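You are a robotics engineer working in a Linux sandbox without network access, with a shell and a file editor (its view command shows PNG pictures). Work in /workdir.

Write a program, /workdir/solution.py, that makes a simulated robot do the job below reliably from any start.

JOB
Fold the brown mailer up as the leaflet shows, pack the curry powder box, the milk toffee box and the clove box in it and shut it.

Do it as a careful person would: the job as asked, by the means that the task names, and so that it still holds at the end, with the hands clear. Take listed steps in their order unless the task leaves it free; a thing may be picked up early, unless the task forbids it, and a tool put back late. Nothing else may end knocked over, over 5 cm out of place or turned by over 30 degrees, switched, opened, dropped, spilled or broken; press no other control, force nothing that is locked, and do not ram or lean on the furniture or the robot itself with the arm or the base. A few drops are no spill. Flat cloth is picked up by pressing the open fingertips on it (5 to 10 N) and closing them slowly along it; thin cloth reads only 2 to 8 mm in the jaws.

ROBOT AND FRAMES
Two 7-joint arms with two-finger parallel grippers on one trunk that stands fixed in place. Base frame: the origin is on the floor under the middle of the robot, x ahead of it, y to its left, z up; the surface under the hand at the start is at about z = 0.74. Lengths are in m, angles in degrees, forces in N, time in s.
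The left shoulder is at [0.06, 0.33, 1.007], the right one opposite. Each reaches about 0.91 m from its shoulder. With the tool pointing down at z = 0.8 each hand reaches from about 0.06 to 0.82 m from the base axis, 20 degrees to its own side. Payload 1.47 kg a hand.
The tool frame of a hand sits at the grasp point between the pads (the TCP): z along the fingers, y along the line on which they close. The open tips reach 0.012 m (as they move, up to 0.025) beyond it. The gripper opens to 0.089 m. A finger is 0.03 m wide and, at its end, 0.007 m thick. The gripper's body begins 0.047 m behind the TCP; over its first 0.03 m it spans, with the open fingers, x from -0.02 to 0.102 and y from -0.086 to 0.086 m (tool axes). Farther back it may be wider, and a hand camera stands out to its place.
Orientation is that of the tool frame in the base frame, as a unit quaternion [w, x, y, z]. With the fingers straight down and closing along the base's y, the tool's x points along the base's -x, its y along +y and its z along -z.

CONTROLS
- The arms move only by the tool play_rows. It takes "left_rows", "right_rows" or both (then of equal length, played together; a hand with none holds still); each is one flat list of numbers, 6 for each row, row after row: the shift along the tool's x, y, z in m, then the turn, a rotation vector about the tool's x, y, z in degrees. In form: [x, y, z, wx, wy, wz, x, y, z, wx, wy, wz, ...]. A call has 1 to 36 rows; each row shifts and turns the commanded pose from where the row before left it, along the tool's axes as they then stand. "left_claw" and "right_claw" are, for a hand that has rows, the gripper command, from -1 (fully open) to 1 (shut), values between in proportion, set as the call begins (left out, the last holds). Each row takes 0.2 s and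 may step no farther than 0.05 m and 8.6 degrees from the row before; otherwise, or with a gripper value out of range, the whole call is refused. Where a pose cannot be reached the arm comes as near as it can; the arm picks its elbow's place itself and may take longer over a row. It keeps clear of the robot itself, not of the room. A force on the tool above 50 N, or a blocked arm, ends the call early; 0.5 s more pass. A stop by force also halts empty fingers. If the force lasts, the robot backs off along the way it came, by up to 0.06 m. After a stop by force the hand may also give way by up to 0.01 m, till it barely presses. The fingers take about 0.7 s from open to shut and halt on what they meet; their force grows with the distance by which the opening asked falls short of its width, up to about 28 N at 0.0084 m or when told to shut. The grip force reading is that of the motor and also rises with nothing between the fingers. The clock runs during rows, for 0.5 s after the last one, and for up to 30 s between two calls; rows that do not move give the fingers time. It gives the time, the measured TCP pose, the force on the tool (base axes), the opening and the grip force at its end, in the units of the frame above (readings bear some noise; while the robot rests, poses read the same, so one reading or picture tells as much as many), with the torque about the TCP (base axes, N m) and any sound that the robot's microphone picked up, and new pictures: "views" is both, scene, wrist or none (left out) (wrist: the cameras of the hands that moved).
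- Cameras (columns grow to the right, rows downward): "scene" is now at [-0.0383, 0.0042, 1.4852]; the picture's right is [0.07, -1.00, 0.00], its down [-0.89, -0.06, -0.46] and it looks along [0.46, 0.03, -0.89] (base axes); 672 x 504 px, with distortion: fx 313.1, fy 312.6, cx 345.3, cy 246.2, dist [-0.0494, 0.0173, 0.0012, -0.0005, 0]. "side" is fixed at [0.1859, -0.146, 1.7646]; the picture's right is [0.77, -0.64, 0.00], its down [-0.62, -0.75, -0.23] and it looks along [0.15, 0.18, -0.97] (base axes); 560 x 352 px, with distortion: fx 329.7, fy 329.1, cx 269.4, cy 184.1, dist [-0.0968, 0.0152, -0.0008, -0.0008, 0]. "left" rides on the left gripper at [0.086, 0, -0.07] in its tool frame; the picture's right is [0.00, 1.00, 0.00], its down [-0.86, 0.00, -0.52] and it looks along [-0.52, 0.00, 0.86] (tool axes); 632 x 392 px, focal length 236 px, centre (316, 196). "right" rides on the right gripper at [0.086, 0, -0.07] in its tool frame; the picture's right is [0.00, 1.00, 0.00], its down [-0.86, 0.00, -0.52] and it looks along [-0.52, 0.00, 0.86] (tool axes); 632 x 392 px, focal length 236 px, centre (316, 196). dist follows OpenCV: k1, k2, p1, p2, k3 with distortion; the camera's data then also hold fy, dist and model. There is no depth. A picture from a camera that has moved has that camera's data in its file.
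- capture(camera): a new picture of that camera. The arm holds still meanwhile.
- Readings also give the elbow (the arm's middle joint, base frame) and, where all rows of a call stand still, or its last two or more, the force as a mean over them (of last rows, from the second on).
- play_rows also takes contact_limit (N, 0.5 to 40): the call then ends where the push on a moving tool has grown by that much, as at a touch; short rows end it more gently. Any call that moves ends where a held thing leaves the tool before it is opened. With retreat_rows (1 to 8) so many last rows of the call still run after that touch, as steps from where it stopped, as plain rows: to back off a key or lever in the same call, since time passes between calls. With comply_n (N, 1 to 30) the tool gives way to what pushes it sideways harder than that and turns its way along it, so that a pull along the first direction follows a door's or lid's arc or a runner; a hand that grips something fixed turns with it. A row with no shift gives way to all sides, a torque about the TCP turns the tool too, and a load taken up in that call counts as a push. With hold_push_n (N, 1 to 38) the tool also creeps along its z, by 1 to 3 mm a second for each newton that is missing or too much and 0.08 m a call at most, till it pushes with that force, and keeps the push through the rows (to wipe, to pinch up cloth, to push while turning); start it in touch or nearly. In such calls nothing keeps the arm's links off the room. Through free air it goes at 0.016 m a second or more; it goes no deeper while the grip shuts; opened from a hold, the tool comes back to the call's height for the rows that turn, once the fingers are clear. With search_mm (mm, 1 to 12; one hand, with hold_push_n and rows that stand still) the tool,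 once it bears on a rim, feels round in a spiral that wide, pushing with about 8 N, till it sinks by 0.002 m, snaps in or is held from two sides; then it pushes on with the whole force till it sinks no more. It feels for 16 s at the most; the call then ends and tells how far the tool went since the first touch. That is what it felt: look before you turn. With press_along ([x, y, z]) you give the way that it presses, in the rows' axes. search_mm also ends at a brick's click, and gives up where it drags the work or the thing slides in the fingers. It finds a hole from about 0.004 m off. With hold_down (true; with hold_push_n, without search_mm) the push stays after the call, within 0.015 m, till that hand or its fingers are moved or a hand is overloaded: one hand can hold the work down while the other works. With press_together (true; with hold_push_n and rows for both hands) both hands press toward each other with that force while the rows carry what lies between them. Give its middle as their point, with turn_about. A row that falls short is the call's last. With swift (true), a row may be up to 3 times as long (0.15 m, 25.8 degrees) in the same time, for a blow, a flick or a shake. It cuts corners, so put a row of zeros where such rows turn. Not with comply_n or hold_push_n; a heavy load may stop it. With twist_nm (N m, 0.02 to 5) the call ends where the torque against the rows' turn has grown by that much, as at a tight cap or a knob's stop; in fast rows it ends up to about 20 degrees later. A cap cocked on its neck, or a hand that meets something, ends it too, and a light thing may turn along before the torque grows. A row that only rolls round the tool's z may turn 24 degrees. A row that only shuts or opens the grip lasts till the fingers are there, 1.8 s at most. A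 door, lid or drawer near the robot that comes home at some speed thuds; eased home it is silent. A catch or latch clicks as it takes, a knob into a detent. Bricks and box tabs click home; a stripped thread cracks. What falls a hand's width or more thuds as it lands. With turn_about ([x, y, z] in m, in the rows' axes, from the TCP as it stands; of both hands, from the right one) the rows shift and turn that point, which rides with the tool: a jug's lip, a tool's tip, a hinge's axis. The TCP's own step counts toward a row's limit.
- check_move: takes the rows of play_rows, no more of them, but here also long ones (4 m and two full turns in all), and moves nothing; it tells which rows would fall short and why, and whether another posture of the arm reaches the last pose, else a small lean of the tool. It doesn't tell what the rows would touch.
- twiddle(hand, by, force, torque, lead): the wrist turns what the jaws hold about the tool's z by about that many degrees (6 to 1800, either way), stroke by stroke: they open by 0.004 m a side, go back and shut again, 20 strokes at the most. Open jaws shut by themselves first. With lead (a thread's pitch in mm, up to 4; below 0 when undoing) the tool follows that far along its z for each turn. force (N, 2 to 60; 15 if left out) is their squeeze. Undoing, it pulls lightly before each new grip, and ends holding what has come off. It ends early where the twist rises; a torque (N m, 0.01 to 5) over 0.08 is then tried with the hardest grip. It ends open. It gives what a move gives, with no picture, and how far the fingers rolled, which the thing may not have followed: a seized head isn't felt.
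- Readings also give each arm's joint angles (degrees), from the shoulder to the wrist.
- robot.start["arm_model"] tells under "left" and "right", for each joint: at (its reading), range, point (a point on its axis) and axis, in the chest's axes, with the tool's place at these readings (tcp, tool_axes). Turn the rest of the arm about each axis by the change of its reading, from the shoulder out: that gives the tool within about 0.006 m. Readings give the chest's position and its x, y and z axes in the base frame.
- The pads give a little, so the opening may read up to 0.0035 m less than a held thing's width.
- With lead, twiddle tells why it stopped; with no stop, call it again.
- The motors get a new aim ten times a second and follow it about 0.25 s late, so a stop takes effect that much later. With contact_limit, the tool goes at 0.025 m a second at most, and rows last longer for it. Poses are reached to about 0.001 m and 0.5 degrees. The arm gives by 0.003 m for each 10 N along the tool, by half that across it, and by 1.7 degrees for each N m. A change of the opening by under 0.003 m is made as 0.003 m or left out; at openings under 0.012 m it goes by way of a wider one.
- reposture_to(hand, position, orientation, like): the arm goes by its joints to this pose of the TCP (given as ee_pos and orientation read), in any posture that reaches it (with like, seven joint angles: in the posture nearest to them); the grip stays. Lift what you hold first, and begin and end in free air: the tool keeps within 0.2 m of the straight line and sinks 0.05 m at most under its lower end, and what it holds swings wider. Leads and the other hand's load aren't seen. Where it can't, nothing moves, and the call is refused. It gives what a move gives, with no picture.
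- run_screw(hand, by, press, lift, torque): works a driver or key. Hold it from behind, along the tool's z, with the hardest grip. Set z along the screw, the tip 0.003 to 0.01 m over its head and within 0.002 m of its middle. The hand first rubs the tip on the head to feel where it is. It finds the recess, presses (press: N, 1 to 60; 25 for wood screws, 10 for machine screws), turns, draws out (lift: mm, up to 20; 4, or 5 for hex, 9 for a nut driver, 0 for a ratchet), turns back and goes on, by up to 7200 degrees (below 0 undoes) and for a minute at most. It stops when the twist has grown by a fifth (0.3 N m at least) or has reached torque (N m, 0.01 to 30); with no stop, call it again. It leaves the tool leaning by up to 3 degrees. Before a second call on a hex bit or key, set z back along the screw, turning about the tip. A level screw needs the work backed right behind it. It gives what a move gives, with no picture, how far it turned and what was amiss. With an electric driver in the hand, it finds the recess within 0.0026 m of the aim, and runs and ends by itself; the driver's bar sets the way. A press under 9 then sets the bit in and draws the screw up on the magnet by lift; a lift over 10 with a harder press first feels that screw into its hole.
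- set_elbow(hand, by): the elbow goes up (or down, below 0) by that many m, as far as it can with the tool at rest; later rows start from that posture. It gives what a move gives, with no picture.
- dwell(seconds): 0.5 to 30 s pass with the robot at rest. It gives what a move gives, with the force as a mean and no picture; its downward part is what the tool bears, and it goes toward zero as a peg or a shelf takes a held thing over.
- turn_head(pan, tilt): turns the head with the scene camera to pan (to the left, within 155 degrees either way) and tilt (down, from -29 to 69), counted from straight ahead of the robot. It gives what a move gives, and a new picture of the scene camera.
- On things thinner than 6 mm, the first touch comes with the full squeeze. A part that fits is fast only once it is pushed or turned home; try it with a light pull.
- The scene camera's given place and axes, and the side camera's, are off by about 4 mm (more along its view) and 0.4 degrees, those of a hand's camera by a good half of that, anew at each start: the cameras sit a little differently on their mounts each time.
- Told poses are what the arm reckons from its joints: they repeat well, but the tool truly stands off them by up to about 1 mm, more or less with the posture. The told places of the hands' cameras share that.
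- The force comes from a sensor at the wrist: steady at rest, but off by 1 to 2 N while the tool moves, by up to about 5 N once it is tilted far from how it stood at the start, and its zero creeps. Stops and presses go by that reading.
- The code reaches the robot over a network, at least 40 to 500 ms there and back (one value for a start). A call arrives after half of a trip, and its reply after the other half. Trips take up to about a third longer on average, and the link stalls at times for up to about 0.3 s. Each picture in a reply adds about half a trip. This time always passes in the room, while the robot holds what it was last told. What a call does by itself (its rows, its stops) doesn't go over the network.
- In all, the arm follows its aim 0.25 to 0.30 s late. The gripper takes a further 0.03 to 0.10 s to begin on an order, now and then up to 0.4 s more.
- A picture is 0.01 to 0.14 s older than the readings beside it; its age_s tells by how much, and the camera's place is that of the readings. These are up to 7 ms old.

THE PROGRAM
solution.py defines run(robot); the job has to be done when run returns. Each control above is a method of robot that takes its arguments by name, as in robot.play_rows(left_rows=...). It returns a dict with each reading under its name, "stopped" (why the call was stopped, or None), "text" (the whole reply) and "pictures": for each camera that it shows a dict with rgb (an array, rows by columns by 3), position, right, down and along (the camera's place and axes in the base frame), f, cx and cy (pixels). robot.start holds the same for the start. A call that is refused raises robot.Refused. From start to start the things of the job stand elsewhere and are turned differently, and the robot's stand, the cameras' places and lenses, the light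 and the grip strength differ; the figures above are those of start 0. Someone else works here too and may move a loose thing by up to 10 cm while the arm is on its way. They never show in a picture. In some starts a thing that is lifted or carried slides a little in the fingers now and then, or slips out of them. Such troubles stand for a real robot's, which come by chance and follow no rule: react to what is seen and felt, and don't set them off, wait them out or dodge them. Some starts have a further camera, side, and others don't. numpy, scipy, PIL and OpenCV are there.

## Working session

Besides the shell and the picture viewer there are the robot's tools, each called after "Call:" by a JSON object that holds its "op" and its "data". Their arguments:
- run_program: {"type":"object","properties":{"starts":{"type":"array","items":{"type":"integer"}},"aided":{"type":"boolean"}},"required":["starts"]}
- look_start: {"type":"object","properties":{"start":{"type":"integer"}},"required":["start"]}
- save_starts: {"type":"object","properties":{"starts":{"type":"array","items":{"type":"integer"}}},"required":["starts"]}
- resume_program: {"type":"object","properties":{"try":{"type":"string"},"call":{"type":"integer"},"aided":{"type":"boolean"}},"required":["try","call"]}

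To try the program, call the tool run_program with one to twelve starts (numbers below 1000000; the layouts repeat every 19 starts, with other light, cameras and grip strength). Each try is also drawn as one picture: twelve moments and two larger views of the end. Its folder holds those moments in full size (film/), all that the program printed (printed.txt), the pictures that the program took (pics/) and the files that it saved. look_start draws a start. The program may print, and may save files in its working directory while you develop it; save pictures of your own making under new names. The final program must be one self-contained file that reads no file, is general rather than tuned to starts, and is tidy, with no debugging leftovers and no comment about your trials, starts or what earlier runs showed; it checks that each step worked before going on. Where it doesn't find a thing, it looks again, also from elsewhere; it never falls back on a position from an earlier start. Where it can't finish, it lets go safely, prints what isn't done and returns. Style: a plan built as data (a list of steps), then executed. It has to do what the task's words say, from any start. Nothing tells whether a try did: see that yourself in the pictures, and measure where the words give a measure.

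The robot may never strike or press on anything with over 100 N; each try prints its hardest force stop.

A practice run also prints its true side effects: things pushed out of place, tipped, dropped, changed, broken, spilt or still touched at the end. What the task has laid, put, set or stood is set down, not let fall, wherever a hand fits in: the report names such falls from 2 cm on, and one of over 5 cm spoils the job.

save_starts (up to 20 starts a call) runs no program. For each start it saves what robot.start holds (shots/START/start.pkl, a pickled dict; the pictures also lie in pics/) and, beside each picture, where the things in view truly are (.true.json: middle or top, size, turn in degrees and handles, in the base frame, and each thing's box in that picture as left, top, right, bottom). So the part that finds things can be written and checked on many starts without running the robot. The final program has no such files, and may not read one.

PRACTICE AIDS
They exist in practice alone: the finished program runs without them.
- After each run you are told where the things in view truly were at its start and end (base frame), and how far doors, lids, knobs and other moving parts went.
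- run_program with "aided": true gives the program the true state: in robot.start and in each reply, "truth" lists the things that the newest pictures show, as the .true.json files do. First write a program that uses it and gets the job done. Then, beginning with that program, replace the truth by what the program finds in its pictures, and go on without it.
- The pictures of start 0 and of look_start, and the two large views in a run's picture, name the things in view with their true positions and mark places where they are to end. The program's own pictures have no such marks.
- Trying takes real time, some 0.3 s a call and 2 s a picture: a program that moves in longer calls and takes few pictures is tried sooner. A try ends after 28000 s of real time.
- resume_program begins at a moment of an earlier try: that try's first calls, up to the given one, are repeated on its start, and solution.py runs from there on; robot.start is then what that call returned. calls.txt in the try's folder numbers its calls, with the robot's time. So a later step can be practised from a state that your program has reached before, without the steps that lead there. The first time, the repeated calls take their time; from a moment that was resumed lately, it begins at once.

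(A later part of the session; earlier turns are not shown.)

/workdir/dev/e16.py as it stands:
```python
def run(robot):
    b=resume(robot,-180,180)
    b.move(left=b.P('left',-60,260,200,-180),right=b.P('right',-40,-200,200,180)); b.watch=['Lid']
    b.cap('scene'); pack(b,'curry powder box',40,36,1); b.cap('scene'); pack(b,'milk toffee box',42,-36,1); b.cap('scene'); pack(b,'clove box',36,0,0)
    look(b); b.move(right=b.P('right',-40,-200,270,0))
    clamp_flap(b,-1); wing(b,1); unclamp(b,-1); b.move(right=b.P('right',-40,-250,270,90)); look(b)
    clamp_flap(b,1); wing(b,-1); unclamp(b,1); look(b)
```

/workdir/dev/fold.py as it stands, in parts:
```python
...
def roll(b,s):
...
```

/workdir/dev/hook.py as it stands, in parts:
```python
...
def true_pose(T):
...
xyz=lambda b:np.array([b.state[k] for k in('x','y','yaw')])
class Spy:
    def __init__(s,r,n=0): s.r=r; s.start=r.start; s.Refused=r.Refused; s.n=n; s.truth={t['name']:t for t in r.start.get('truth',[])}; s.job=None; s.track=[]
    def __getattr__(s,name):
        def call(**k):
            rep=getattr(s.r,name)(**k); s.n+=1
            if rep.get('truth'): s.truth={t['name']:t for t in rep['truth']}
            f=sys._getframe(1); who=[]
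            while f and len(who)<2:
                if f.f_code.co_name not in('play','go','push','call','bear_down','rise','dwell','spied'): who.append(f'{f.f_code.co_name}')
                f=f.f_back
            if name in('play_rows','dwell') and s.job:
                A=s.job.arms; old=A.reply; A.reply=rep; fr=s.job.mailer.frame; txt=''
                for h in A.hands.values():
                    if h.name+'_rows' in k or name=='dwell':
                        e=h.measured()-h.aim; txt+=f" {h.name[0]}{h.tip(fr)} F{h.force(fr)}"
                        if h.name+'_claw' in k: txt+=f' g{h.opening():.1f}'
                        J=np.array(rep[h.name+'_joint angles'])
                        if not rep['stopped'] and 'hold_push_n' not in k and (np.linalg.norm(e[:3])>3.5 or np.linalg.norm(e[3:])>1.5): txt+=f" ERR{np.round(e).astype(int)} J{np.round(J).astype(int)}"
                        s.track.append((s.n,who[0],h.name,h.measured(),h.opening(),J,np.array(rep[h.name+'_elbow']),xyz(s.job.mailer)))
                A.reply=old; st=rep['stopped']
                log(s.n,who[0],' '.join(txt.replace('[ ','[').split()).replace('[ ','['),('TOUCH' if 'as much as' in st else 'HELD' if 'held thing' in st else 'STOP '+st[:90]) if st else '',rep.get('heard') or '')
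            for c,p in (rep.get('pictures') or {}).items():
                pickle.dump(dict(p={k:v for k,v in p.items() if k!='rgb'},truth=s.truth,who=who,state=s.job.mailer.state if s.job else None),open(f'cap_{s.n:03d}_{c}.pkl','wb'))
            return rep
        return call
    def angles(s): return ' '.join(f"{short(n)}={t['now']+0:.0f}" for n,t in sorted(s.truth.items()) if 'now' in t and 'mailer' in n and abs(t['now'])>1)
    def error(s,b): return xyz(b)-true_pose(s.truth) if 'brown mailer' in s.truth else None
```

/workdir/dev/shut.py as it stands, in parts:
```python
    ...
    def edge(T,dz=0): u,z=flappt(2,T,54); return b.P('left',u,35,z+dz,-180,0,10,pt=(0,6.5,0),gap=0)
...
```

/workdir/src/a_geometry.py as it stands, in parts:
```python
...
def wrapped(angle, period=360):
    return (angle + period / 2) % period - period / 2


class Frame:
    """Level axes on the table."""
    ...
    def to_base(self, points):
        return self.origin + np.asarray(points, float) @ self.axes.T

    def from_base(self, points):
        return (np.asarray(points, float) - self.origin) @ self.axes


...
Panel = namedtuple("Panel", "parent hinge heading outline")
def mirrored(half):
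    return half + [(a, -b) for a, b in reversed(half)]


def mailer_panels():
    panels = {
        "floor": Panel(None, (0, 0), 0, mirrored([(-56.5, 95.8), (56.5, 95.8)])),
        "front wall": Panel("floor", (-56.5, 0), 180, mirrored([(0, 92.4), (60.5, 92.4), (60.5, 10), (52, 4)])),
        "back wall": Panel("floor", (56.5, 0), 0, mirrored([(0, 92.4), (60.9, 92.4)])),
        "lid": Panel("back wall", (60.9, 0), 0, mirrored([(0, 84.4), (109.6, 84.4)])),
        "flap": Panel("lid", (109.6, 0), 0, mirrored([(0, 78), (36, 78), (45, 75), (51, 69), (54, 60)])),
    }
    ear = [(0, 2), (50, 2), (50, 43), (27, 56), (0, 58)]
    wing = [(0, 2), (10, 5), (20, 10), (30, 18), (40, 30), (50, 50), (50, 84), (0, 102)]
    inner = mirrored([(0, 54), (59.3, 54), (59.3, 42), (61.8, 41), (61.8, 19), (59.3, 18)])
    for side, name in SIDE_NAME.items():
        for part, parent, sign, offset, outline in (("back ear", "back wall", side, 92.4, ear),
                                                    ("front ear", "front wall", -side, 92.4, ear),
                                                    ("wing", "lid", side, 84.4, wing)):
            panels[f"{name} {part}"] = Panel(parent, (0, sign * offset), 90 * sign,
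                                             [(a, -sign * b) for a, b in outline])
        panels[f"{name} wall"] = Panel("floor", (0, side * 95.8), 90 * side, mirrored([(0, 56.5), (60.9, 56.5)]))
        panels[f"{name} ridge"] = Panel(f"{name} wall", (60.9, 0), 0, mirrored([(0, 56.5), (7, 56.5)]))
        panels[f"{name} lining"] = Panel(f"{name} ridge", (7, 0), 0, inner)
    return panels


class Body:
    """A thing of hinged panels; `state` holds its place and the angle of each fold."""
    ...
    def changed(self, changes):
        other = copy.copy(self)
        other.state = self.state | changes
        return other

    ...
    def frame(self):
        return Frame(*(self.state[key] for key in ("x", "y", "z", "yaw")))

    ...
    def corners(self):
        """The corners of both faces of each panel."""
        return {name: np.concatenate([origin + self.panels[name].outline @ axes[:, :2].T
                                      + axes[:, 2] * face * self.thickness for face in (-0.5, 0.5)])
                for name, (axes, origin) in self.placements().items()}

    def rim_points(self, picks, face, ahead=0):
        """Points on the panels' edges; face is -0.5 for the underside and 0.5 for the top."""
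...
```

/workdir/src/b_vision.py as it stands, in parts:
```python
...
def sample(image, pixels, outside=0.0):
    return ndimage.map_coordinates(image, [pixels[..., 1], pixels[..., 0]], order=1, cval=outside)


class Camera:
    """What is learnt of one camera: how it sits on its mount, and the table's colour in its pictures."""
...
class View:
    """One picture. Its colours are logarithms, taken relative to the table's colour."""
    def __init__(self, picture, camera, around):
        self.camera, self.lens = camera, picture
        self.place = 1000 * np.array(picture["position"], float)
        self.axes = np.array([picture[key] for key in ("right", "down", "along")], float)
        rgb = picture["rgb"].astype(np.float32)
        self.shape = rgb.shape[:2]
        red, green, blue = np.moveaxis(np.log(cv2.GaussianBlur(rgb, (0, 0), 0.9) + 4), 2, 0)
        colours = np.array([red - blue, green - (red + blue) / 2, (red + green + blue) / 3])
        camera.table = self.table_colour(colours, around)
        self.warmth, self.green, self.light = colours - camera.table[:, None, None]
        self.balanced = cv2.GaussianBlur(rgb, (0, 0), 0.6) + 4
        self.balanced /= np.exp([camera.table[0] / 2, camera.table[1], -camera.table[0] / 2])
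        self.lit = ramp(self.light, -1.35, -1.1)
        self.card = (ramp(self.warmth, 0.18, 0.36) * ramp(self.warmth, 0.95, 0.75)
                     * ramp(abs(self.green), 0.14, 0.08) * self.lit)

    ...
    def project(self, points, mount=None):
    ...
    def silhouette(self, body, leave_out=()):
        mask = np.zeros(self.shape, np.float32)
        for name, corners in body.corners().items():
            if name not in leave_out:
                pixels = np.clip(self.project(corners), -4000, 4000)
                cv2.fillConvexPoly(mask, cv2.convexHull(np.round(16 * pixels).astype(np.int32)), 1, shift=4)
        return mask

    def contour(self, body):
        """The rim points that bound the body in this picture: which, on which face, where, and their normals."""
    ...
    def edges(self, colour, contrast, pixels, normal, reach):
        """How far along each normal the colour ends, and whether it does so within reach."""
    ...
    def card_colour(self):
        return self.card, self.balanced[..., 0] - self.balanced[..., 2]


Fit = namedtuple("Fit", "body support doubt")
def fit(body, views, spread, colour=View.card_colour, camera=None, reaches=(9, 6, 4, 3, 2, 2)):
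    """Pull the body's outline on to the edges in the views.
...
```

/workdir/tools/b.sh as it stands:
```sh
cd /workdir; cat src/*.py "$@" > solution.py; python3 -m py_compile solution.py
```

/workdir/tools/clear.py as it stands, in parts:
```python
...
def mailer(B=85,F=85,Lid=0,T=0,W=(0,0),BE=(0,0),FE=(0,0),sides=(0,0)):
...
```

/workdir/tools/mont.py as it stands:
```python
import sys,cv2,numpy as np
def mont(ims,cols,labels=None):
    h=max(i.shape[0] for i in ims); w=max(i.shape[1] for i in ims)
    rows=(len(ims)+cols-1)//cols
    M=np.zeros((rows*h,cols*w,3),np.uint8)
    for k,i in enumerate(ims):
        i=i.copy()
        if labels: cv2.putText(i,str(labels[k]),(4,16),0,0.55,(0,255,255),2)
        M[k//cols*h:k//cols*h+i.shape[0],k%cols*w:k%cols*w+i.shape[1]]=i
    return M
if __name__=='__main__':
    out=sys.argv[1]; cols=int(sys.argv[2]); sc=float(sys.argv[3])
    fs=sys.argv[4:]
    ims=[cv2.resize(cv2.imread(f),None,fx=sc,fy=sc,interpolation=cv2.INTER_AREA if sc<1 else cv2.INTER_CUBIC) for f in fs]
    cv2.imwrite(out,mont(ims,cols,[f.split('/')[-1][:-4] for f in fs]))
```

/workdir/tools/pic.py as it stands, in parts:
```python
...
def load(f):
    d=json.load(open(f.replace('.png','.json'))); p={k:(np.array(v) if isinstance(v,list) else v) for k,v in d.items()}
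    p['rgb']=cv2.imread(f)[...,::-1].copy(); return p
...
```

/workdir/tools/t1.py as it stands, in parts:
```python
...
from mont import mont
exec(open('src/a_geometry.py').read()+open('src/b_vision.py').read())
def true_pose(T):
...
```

```bash
cd /workdir; cat runs/042_start0/log.txt | cut -c1-200; tail -4 runs/042_start16/log.txt; ls runs/042_start0 runs/042_start0/pics | tr '\n' ' '; python3 tools/mont.py pics/a.png 3 0.8 $(ls runs/042_start0/pics/0*_left.png runs/042_start0/pics/0*_right.png | grep -v 000_ | head -9)
```

```text
1 run l[174.2 248. 332.1] F[-0.1 -0.3 0. ] g88.8 r[-120.8 -204.1 333.1] F[-0.4 -0.2 -0.4] g88.8  
2 run l[32.1 66.8 322.2] F[-0.1 0.3 0.2]  
4 run l[49.4 -16.1 271.9] F[-0.3 0.2 0.3]  
6 run l[126.3 29. 241.4] F[-0.4 -0.1 0.2]  
8 run l[64.4 153.8 211.4] F[-0.3 0.2 0.2]  
>> left [ 2.1 -0.9  0.4] 0.8275276125743416 [-0.1 -0.3 -2.1] [-4.2 -0.7 -0.3]
10 run l[175.5 245.9 332. ] F[-0.5 0.1 0. ]  
11 run r[-11.5 -2.2 322.2] F[-0.1 -0.2 0.1]  
13 run r[71.9 14. 272.4] F[-0.1 -0.1 0. ]  
15 run r[60.3 -74.7 241.6] F[-0.2 0.1 0.3]  
17 run r[-78.1 -66.7 212.3] F[-0.3 0.2 0. ]  
>> right [ 1.8 -0.8  0.2] 0.7775 [ 1.4  2.5 -0.5] [-0.2 -2.6 -0.1]
19 run r[-120.2 -206.2 331.4] F[-0.4 -0. -0.1]  
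21 run l[-5.4 145.7 14.2] F[-0.4 0.3 0.4] g0.0 r[-5.2 -145.2 13.9] F[-0.6 -0.5 -0.3] g0.0  
22 run l[-5.1 145.8 2.5] F[-0.1 0.3 0.7] TOUCH 
23 run r[-4.7 -144.7 2.9] F[-0.3 -0.1 0.4] TOUCH 
24 run l[-5.2 145.7 2.3] F[-1. 1.4 5.5] r[-4.7 -144.6 2.7] F[-2.2 -1.3 5.5]  
25 run l[65.4 140. 2.1] F[-2.2 0.1 4.3] r[-15.9 -139.7 2.7] F[0.4 -1.7 5.9]  
26 run l[-20. 149. 199.5] F[-0.4 -0.1 -0.1] r[-21. -150.4 196.1] F[-0. -0.1 -0.3] ERR[-1 -1 -4 0 0 0] J[147 -30 -87 115 -32 70 -125]  
>> slid [16.6  4.7 -7.2] [ 2.1 -0.9  0.1] 0.672566371681416
>> slid [16.6  4.7 -7.2] [ 0.9  1.1 -0.1] 0.7896341463414634
>> left [0.4 0.1 0.2] 0.7908396946564885 [ 1.1 -1.2  2. ] [-2.7  0.7  0.2]
10 run l[124.5 270.9 331.7] F[0.4 -0.3 -0.2]  
11 run r[-11.6 -9.3 321. ] F[-0.2 -0.4 0.5]  
13 run r[54.2 18.1 277.4] F[0. 0.1 0.5] ERR[-8 -11 5 13 0 0] J[63 58 -38 22 33 104 -54]  
runs/042_start0: calls.txt cap_003_left.pkl cap_005_left.pkl cap_007_left.pkl cap_009_left.pkl cap_012_right.pkl cap_014_right.pkl cap_016_right.pkl cap_018_right.pkl cap_020_scene.pkl cap_027_left.pkl cap_028_right.pkl film film.png log.txt pics printed.txt solution.py  runs/042_start0/pics: 000_left.json 000_left.png 000_right.json 000_right.png 000_scene.json 000_scene.png 000_side.json 000_side.png 004_left.json 004_left.png 006_left.json 006_left.png 009_left.json 009_left.png 012_left.json 012_left.png 015_right.json 015_right.png 018_right.json 018_right.png 020_right.json 020_right.png 023_right.json 023_right.png 025_scene.json 025_scene.png 034_left.json 034_left.png 035_right.json 035_right.png 
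```

View /workdir/pics/a.png

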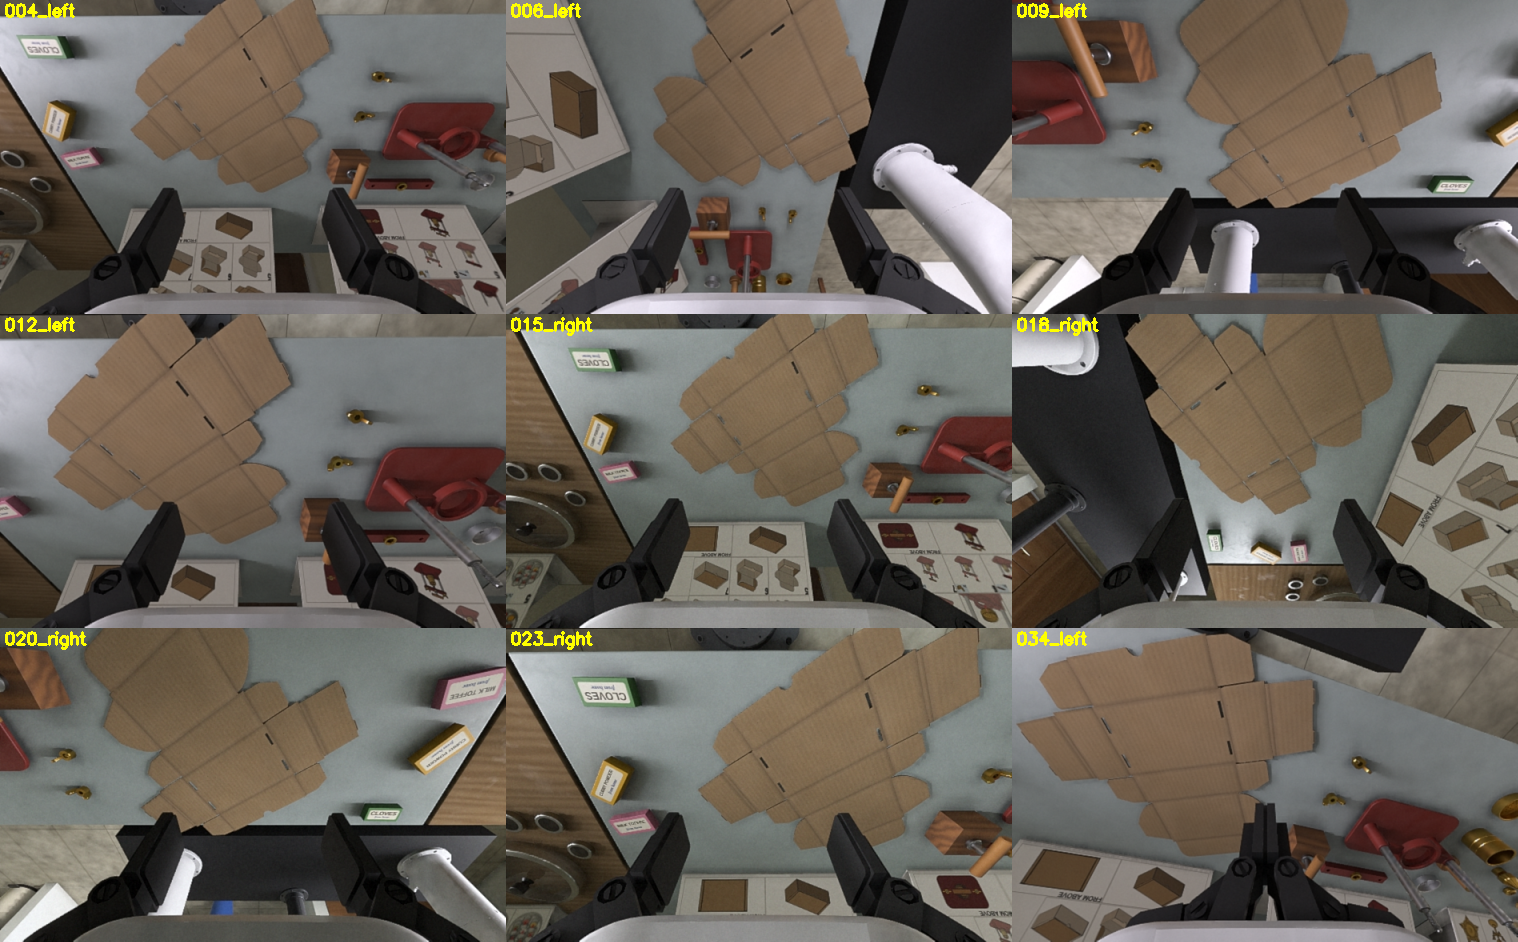

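```bash
cd /workdir; cat > tools/caps.py <<'E'
import sys,pickle,glob,os; sys.path.insert(0,'tools')
from mont import mont
exec(''.join(open(f).read() for f in sorted(glob.glob('src/*.py'))))
H=open('dev/hook.py').read(); exec(H[H.index('SHORT='):H.index('class Spy')])
np.set_printoptions(suppress=True,precision=1,linewidth=200)
def caps(run):
    run=glob.glob(f'runs/{run}*')[0]; out=[]
    P=sorted(glob.glob(run+'/pics/*.png')); C=sorted(glob.glob(run+'/cap_*.pkl'))
    for cam in('left','right','scene'):
        p=[f for f in P if f.endswith(cam+'.png')]; c=[f for f in C if f.endswith(cam+'.pkl')]
        import json
        pos=[np.array(json.load(open(f[:-3]+'json'))['position']) for f in p]; k=0
        for g in c:
            d=pickle.load(open(g,'rb'))
            while k<len(p) and (np.linalg.norm(pos[k]-d['p']['position'])>.0005 or '/000_' in p[k]): k+=1
            if k>=len(p): break
            d['p']['rgb']=cv2.imread(p[k])[...,::-1].copy(); d['cam']=cam; d['n']=int(g.split('cap_')[1][:3]); d['file']=p[k]; out.append(d); k+=1
    return sorted(out,key=lambda d:d['n'])
def rect(view,rgb,fr,u0,u1,v0,v1,s,z=2.9):
    U,V=np.meshgrid(np.arange(u1,u0,-s),np.arange(v1,v0,-s),indexing='ij')
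    q=view.project(fr.to_base(np.stack([U,V,U*0+z],-1))).astype(np.float32)
    return cv2.remap(rgb[...,::-1].copy(),q[...,0],q[...,1],cv2.INTER_CUBIC)
def overlay(view,rgb,body,sc=2,colour=None):
    im=cv2.resize(rgb[...,::-1].copy(),None,fx=sc,fy=sc,interpolation=cv2.INTER_CUBIC)
    _,_,px,n=view.contour(body)
    if not len(px): return im
    miss,ok=view.edges(*(colour or View.card_colour)(view),px,n,2)
    for p,m,o in zip(px,miss,ok): cv2.circle(im,tuple(np.round((p+.5)*sc-.5).astype(int)),1,(0,255,0) if o and abs(m)<1.2 else (0,0,255),-1)
    return im
E
cat > tools/t2.py <<'E'
from caps import *
import warnings
acc=[];fr=None
for run,cam in(('042_start0','left'),('042_start0','right'),('042_start16','left')):
    C=[c for c in caps(run) if c['cam']==cam][:4]; K=Camera(); b=Body(mailer_panels(),2.9,740.); t=true_pose(C[0]['truth']); b=b.changed(dict(zip(('x','y','yaw'),t)))
    V=[View(c['p'],K,b.frame.origin) for c in C]; f=fit(b,V,dict(x=20,y=20,yaw=5),camera=K,reaches=(9,6,4,3,2,2,2)); print(xyz(f.body)-t,round(f.support,2),K.mount)
    for v,c in zip(V,C):
        im=rect(v,c['p']['rgb'],f.body.frame,-130,295,-240,240,.25).astype(float); card=rect(v,np.dstack([v.lit*255]*3).astype(np.uint8),f.body.frame,-130,295,-240,240,.25)>250
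        im[~card]=np.nan; acc+=[im,im[:,::-1]]
im=np.nanmedian(acc,0)[:,:1000]; im=np.clip((im-60)*2,0,255).astype(np.uint8)
for n,c in f.body.corners().items():
    q=f.body.frame.from_base(c); q=q[:len(q)//2]
    for a,b in zip(q,np.roll(q,1,0)):
        for p in np.linspace(a,b,int(np.linalg.norm(a-b)/2)+2): cv2.circle(im,(int(round((240-p[1])*4)),int(round((295-p[0])*4))),1,(0,0,255),-1)
cv2.imwrite('pics/a.png',np.rot90(im))
d=pickle.load(open('shots/0/start.pkl','rb')); m=d['arm_model']['right']
print(m if not isinstance(m,dict) else {k:v for k,v in m.items()})
E
python3 tools/t2.py 2>&1 | cut -c1-1500
```

```text
(no output)
```

View /workdir/pics/a.png

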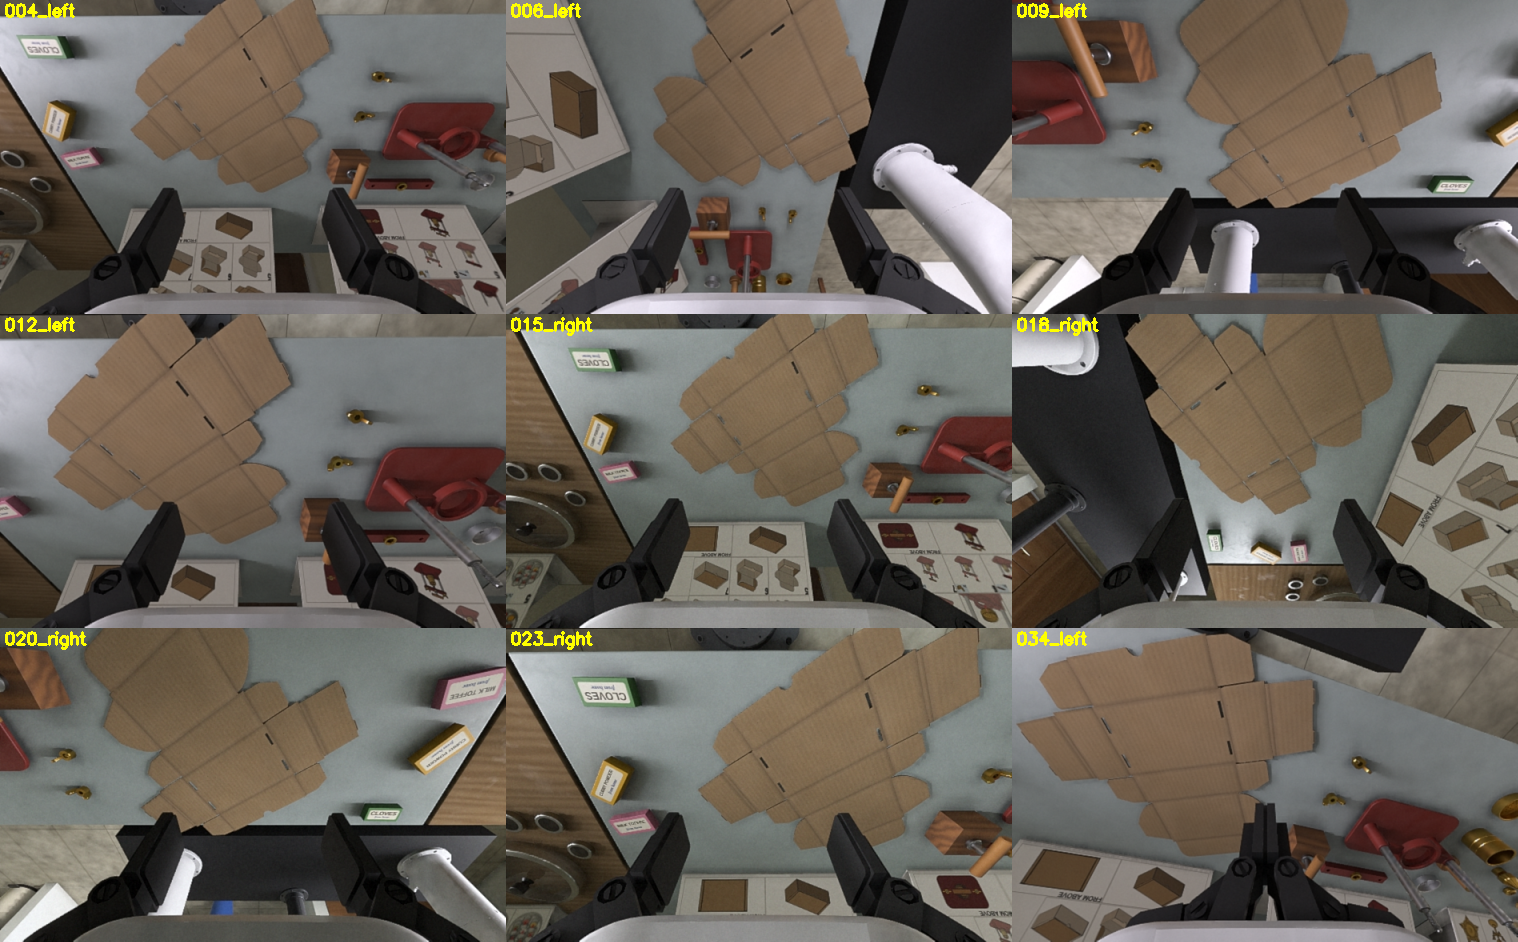

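```bash
cd /workdir; free -m | head -2; sed -i 's/,\.25)\.astype(float)/,.5).astype(np.float32)/; s/,\.25)>250/,.5)>250/; s/acc+=\[im,im\[:,::-1\]\]/acc+=[im[:,:500].copy(),im[:,:0:-1][:,:500].copy()[:, :] if 0 else np.roll(im[:,::-1],1,1)[:,:500].copy()]/; s/im=np.nanmedian(acc,0)\[:,:1000\]/im=cv2.warpAffine(np.nanmedian(acc,0),np.array([[2.,0,0],[0,2,0]]),(1000,1700),flags=cv2.INTER_CUBIC)/' tools/t2.py; python3 -u tools/t2.py 2>&1 | cut -c1-1500
```

```text
               total        used        free      shared  buff/cache   available
Mem:            3984         250        3824          13          66        3734
[ 2.2 -0.8  0.4] 0.83 [-0.  -0.3 -2.1 -0.4 -0.1 -0. ]
[ 1.8 -0.8  0.2] 0.77 [ 1.4  2.6 -0.4 -0.  -0.3 -0. ]
[ 0.4 -0.   0.2] 0.79 [ 1.1 -1.2  2.  -0.3  0.1  0. ]
{'at': [103.9, -31.51, -90.61, 110.71, -33.41, 71.9, -155.65], 'range': [[-175.0, 175.0], [-116.0, 118.0], [-175.0, 175.0], [-3.0, 181.0], [-175.0, 175.0], [-95.0, 178.0], [-175.0, 175.0]], 'point': [[0.06, -0.33, 0.0], [0.06, -0.33, 0.0], [0.0968, -0.4786, 0.2498], [0.1479, -0.4665, 0.2495], [0.4801, -0.3614, 0.2061], [0.4801, -0.3614, 0.2061], [0.5496, -0.3297, 0.1094]], 'axis': [[0.0, 0.0, 1.0], [-0.9707, -0.2402, 0.0], [0.1256, -0.5073, 0.8526], [-0.1944, 0.8301, 0.5226], [0.8656, 0.3958, -0.3067], [-0.4164, 0.9092, -0.0018], [0.0045, 0.0001, -1.0]], 'slides': [False, False, False, False, False, False, False], 'tcp': [0.5503, -0.3297, -0.0404], 'tool_axes': [[-1.0, -0.0044, -0.0045], [-0.0044, 1.0, 0.0001], [0.0045, 0.0001, -1.0]]}
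```

View /workdir/pics/a.png

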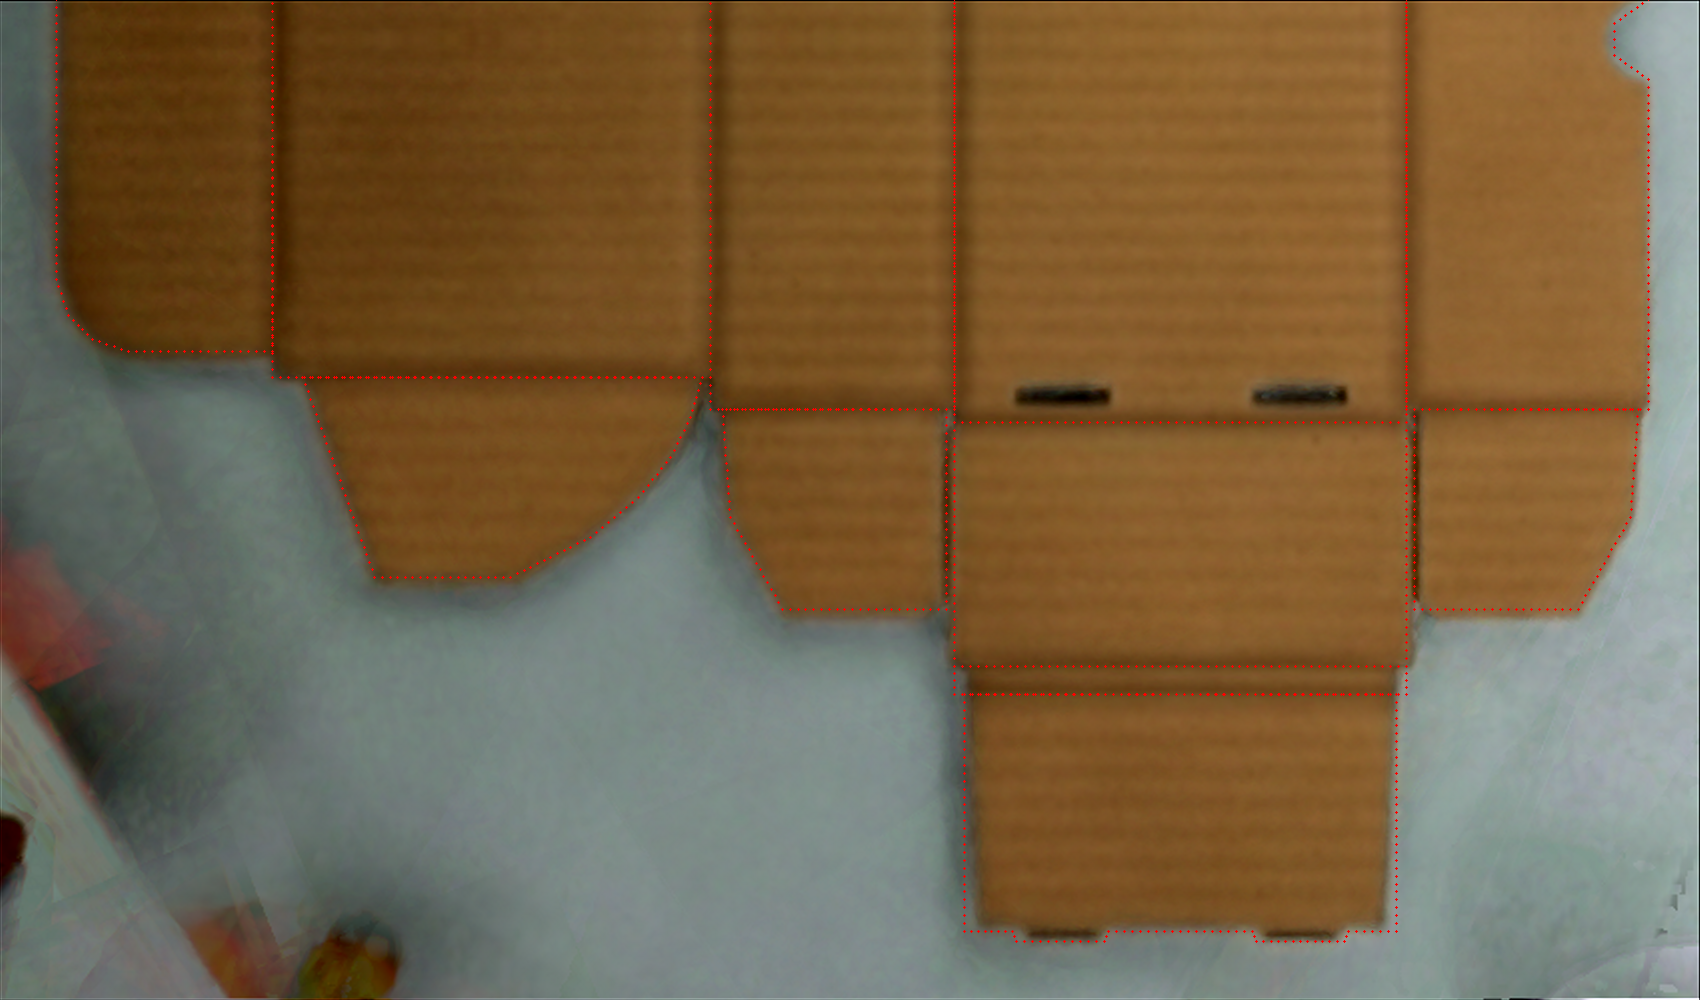

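```bash
cd /workdir; python3 - <<'E'
import re
s=open('src/a_geometry.py').read()
s=s.replace("mirrored([(0, 78), (36, 78), (45, 75), (51, 69), (54, 60)])","mirrored([(0, 80), (35, 80), (45, 77), (51.5, 70), (54, 61)])")
s=s.replace("ear = [(0, 2), (50, 2), (50, 43), (27, 56), (0, 58)]","ear = [(0, 2.5), (52, 2.5), (52, 42), (27, 56), (0, 58)]")
s=s.replace("wing = [(0, 2), (10, 5), (20, 10), (30, 18), (40, 30), (50, 50), (50, 84), (0, 102)]","wing = [(0, 2), (10, 5), (20, 10), (30, 18), (40, 30), (52, 51), (52, 84), (0, 102)]")
s=s.replace("inner = mirrored([(0, 54), (59.3, 54), (59.3, 42), (61.8, 41), (61.8, 19), (59.3, 18)])","lining = mirrored([(0, 53), (58, 50.5), (58, 40), (60.5, 38), (60.5, 21), (58, 19)])").replace("(7, 0), 0, inner)","(7, 0), 0, lining)")
s=s.replace("mirrored([(0, 56.5), (60.9, 56.5)])","mirrored([(0, 58), (60.9, 58)])").replace("mirrored([(0, 56.5), (7, 56.5)])","mirrored([(0, 53.5), (7, 53.5)])")
open('src/a_geometry.py','w').write(s)
E
cat > tools/t3.py <<'E'
from caps import *
import collections
R=collections.defaultdict(list)
for run,cam in(('042_start0','left'),('042_start0','right'),('042_start16','left')):
    C=[c for c in caps(run) if c['cam']==cam][:4]; K=Camera(); b=Body(mailer_panels(),2.9,740.); t=true_pose(C[0]['truth']); b=b.changed(dict(zip(('x','y','yaw'),t)))
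    V=[View(c['p'],K,b.frame.origin) for c in C]; f=fit(b,V,dict(x=20,y=20,yaw=5),camera=K,reaches=(9,6,4,3,2,2,2)); print(xyz(f.body)-t,round(f.support,2),K.mount)
    names=list(b.panels)
    for v,c in zip(V,C):
        k,face,px,n=v.contour(f.body); m,ok=v.edges(*v.card_colour(),px,n,3)
        d=np.linalg.norm(f.body.rim_points(k,face)-v.place,axis=1)/236
        for i,mm,o,dd,fc in zip(k,m,ok,d,face):
            r=b.rim[i]
            if o: R[(names[int(r[0])].replace('left ','').replace('right ',''),round(abs(r[3]),2))].append((mm*dd,fc))
    for v,c in zip(V[:2],C):
      for n,t in c['truth'].items():
        if n.endswith(' box'):
            fr=Frame(*(np.array(t['centre'])*1000),t['yaw']); L,W,Hh=np.array(t['size'])*500
            P=lambda pts:np.round([np.median(sample(im,v.project(fr.to_base(pts)),np.nan)) for im in(v.warmth,v.green,v.light)],2).tolist()
            print('  ',n[:5],'border',P([(a,s*(W-2),Hh) for a in(-20,0,20) for s in(1,-1)]),'label',P([(a,s*(W-8),Hh) for a in(-20,-10,0,10,20) for s in(1,-1)]))
for k,v in sorted(R.items()):
    v=np.array(v)
    if len(v)>25: print(k,len(v),np.median(v[v[:,1]>0,0]).round(1),np.median(v[v[:,1]<0,0]).round(1) if (v[:,1]<0).any() else '')
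E
python3 -u tools/t3.py 2>&1 | cut -c1-150
```

```text
[ 1.9 -0.9  0.3] 0.99 [-0.2 -0.1 -2.5 -0.4 -0.  -0. ]
   curry border [0.47999998927116394, 0.05999999865889549, 0.2199999988079071] label [0.28999999165534973, 0.009999999776482582, 0.38999998569488525]
   milk  border [0.25999999046325684, -0.23000000417232513, 0.07999999821186066] label [0.20000000298023224, -0.12999999523162842, 0.2199999988079071]
   clove border [0.029999999329447746, 0.009999999776482582, 0.49000000953674316] label [0.07999999821186066, 0.029999999329447746, 0.3499999940395355
   curry border [nan, nan, nan] label [nan, nan, nan]
   milk  border [nan, nan, nan] label [nan, nan, nan]
   clove border [nan, nan, nan] label [nan, nan, nan]
[ 1.7 -0.8  0.1] 0.96 [ 0.9  3.  -0.7  0.  -0.2  0. ]
   curry border [0.7099999785423279, 0.11999999731779099, 0.10000000149011612] label [0.23999999463558197, -0.0, 0.38999998569488525]
   milk  border [0.28999999165534973, -0.25999999046325684, 0.029999999329447746] label [0.1899999976158142, -0.10000000149011612, 0.25999999046325684
   clove border [0.03999999910593033, 0.09000000357627869, 0.18000000715255737] label [0.09000000357627869, 0.019999999552965164, 0.36000001430511475]
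   curry border [0.20999999344348907, -0.019999999552965164, 0.4099999964237213] label [0.14000000059604645, -0.019999999552965164, 0.5099999904632568
   milk  border [0.18000000715255737, -0.1599999964237213, 0.12999999523162842] label [0.14000000059604645, -0.07999999821186066, 0.33000001311302185]
   clove border [0.029999999329447746, 0.03999999910593033, 0.2800000011920929] label [0.05000000074505806, -0.0, 0.47999998927116394]
[-0.2  0.   0.1] 0.98 [ 0.1 -0.1  1.4 -0.1  0.2  0.2]
   curry border [nan, nan, nan] label [0.23999999463558197, -0.0, 0.5199999809265137]
   milk  border [0.23000000417232513, -0.2199999988079071, 0.23999999463558197] label [0.15000000596046448, -0.07999999821186066, 0.5]
   clove border [0.10000000149011612, 0.14000000059604645, -0.14000000059604645] label [0.11999999731779099, 0.009999999776482582, 0.3199999928474426]
   curry border [nan, nan, nan] label [nan, nan, nan]
   milk  border [nan, nan, nan] label [nan, nan, nan]
   clove border [nan, nan, nan] label [nan, nan, nan]
('back ear', np.float64(0.0)) 212 -0.1 0.3
('back ear', np.float64(0.87)) 168 0.5 0.8
('back ear', np.float64(1.0)) 120 0.4 0.7
('flap', np.float64(0.0)) 263 -0.1 
('flap', np.float64(0.27)) 36 -0.7 
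('flap', np.float64(0.68)) 36 -1.3 
('flap', np.float64(0.96)) 37 -1.0 -0.7
('flap', np.float64(1.0)) 145 -0.3 -0.8
('front ear', np.float64(0.0)) 147 -0.3 0.3
('front ear', np.float64(0.87)) 118 0.7 
('front ear', np.float64(1.0)) 86 0.6 0.8
('front wall', np.float64(0.0)) 435 -0.1 0.1
('lid', np.float64(1.0)) 35 0.5 0.3
('lining', np.float64(0.0)) 283 -0.0 
('lining', np.float64(1.0)) 525 0.1 -0.4
('ridge', np.float64(1.0)) 36 -0.4 -0.6
('wall', np.float64(0.0)) 33 -0.2 0.4
('wall', np.float64(1.0)) 111 -0.5 -0.9
('wing', np.float64(0.0)) 152 -0.5 -0.4
('wing', np.float64(0.5)) 126 0.2 -0.1
('wing', np.float64(0.64)) 67 -0.4 -0.9
('wing', np.float64(0.78)) 69 -0.0 -0.4
('wing', np.float64(0.89)) 38 0.4 -0.1
('wing', np.float64(0.94)) 248 0.2 
```

```bash
cd /workdir; cat >> src/b_vision.py <<'E'
# Sizes, and where the box's colour lies: its range of warmth, and whether it leans to green (1) or pink (-1).
Kind = namedtuple("Kind", "length width height warmth tint")
BOXES = {
    "curry powder box": Kind(85, 40, 20, (0.55, 9), 1),
    "milk toffee box": Kind(80, 42, 18, (0.05, 0.65), -1),
    "clove box": Kind(72, 36, 18, (-0.4, 0.45), 1),
}


def find_box(name, view, middle, span):
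    """The box of this name within span of middle (a point on what it lies on), or None."""
    kind, cell = BOXES[name], 2
    tinted = ((view.warmth > kind.warmth[0]) & (view.warmth < kind.warmth[1])
              & (kind.tint * view.green > 0.11) & (view.light > -1.5))
    labels, _ = ndimage.label(cv2.dilate(tinted.astype(np.uint8), np.ones((5, 5))))
    blobs = np.zeros(view.shape, np.float32)
    for index in np.flatnonzero(np.bincount(labels[tinted], minlength=1) > 25):
        cv2.fillConvexPoly(blobs, cv2.convexHull(np.argwhere(tinted & (labels == index))[:, ::-1].astype(np.int32)), 1)
    red, green, blue = np.moveaxis(view.balanced, 2, 0)
    colour = (blobs, kind.tint * (green - (red + blue) / 2))
    size = int(span / cell)
    grid = middle + [0, 0, kind.height / 2] + cell * np.moveaxis(np.mgrid[-size:size, -size:size, 0:1][..., 0], 0, -1)
    labels, count = ndimage.label(sample(blobs, view.project(grid)) > 0.5)
    outline = mirrored([(-kind.length / 2, kind.width / 2), (kind.length / 2, kind.width / 2)])
    box, best = Body({"box": Panel(None, (0, 0), 0, outline)}, kind.height, middle[2]), Fit(None, 0.55, {})
    for index in range(1, count + 1):
        (x, y), sides, yaw = cv2.minAreaRect(grid[labels == index][:, :2].astype(np.float32))
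        if abs(max(sides) - kind.length - 10) < 30 and abs(min(sides) - kind.width - 10) < 30:
            guess = box.changed({"x": x, "y": y, "yaw": yaw + 90 * (sides[0] < sides[1])})
            found = fit(guess, [view], {"x": 15, "y": 15, "yaw": 20}, lambda _: colour)
            best = max(best, found, key=lambda trial: trial.support)
    return best.body


E
cat > src/d_table.py <<'E'
# ---------------------------------------------------------------- room on the table

# A patch of the mailer's frame that must be free from this height up.
Zone = namedtuple("Zone", "u v height")


class Table:
    """How much room there is on the table at several heights, and where its front edge runs."""
    CELL = 5
    HEIGHTS = (3, 35, 65, 100, 150)

    def __init__(self, views, mailer, boxes):
        self.corner = mailer.frame.origin - [350, 600, 0]
        self.grid = self.corner + self.CELL * np.moveaxis(np.mgrid[0:180, 0:240, 0:1][..., 0], 0, -1)
        bare = [self.bare(view) for view in views]
        self.edge = self.front_edge(self.seen(views, bare, 0), mailer.frame.origin)
        for view, image in zip(views, bare):
            for body, grow in [(mailer, 5)] + [(box, 13) for box in boxes]:
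                image += cv2.dilate(view.silhouette(body), np.ones((grow, grow))) * (view.lit > 0.5)
        free, self.room = self.depth(self.grid) < 12, {}
        for height in self.HEIGHTS:
            free = free | self.seen(views, bare, height)
            self.room[height] = self.distances(ndimage.binary_opening(~free, np.ones((2, 2))))

    @staticmethod
    def bare(view):
        alike = (abs(cv2.blur(view.warmth, (3, 3))) < 0.08) & (abs(cv2.blur(view.green, (3, 3))) < 0.05)
        alike[int(0.87 * view.shape[0]):] = False
        return (alike & (abs(view.light + 0.2) < 0.7)).astype(np.float32)

    def seen(self, views, images, height):
        """Where one of the views looks through the point at this height on to bare table."""
        return np.any([sample(image, view.project(self.grid + [0, 0, height])) > 0.9
                       for view, image in zip(views, images)], 0)

    def front_edge(self, bare, near):
        """Slope and offset of the edge's x over y."""
        bare = ndimage.binary_opening(bare, np.ones((5, 5)))
        x, y = self.grid[bare.argmax(0), 0, 0] - self.CELL / 2, self.grid[0, :, 1]
        usable = bare.any(0) & (abs(y - near[1]) < 400)
        x, y = x[usable], y[usable]
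        lines = [(slope, offset) for slope in np.arange(-0.3, 0.3, 0.01) for offset in np.unique((x - slope * y) // 3 * 3)]
        slope, offset = max(lines, key=lambda line: np.sum(abs(x - np.polyval(line, y)) < 5))
        close = abs(x - slope * y - offset) < 8
        return np.polyfit(y[close], x[close], 1)

    def depth(self, points):
        """How far the points lie behind the front edge."""
        return points[..., 0] - np.polyval(self.edge, points[..., 1])

    def distances(self, taken):
        return self.CELL * (ndimage.distance_transform_edt(~taken) - ndimage.distance_transform_edt(taken))

    def box_room(self, boxes):
        taken = np.zeros(self.grid.shape[:2], bool)
        taken[0, 0] = True
        for box in boxes:
            half = np.max(box.panels["box"].outline, 0)
            taken |= np.all(abs(box.frame.from_base(self.grid)[..., :2]) < half, -1)
        return self.distances(taken)

    def least(self, room, places, points):
        """For each place (x, y, yaw) of the mailer, the least room at any of the points that go with it."""
        spots = (places[:, :1] + 1j * places[:, 1:2]
                 + np.exp(1j * np.radians(places[:, 2:])) * (points[:, 0] + 1j * points[:, 1]))
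        cells = [np.clip(np.round((part - start) / self.CELL).astype(int), 0, size - 1)
                 for part, start, size in zip((spots.real, spots.imag), self.corner, room.shape)]
        return room[tuple(cells)].min(1)


E
cat > tools/t4.py <<'E'
from caps import *
import time
run=sys.argv[1]; C=caps(run); V=[]; b=Body(mailer_panels(),2.9,740.); t=true_pose(C[0]['truth']); b=b.changed(dict(zip(('x','y','yaw'),t)))
for cam in('left','right'):
    K=Camera(); W=[View(c['p'],K,b.frame.origin) for c in C if c['cam']==cam][:4]; b=fit(b,W,dict(x=20,y=20,yaw=5),camera=K).body; V+=W
T={}
for c in C: T|=c['truth']
boxes={}
for n in BOXES:
    for v in V:
        t0=time.time(); q=find_box(n,v,b.frame.origin+[50,-200,0],350)
        if q: boxes[n]=q; e=xyz(q)-[*(np.array(T[n]['centre'][:2])*1000),T[n]['yaw']]; e[2]=wrapped(e[2],180); print(n[:5],e,end=' ')
    print(round(time.time()-t0,2))
t0=time.time(); tb=Table(V,b,boxes.values()); print(tb.edge.tolist(),time.time()-t0)
h=sum((tb.room[z]<0)*50 for z in tb.HEIGHTS).astype(np.uint8); im=cv2.resize(cv2.applyColorMap(h[::-1,::-1],cv2.COLORMAP_JET),None,fx=2,fy=2,interpolation=0)
cv2.imwrite('pics/a.png',mont([im]+[cv2.resize(np.dstack([Table.bare(v)*255]*3).astype(np.uint8),None,fx=.75,fy=.75) for v in V],3))
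E
python3 -u tools/t4.py 042_start0
```

```text
curry [ 3.1  0.4 -0.1] curry [3.1 0.5 0.4] 0.02
milk  [ 4.4 -0.9  0.5] milk  [ 4.  -1.2  1.6] milk  [ 2.5 -1.4  0.4] milk  [ 0.5 -0.7 -0.7] milk  [ 0.8 -0.3  0.1] milk  [ 2.2 -0.5  0.3] 0.02
clove [ 3.9 -1.8  0.2] clove [ 1.5 -2.7 -1.2] clove [ 2.6 -0.6  0.3] clove [1.5 0.4 0.2] clove [ 2.5 -0.3  0. ] 0.02
[0.000332750168341634, 197.4961655473907] 0.15981745719909668
```

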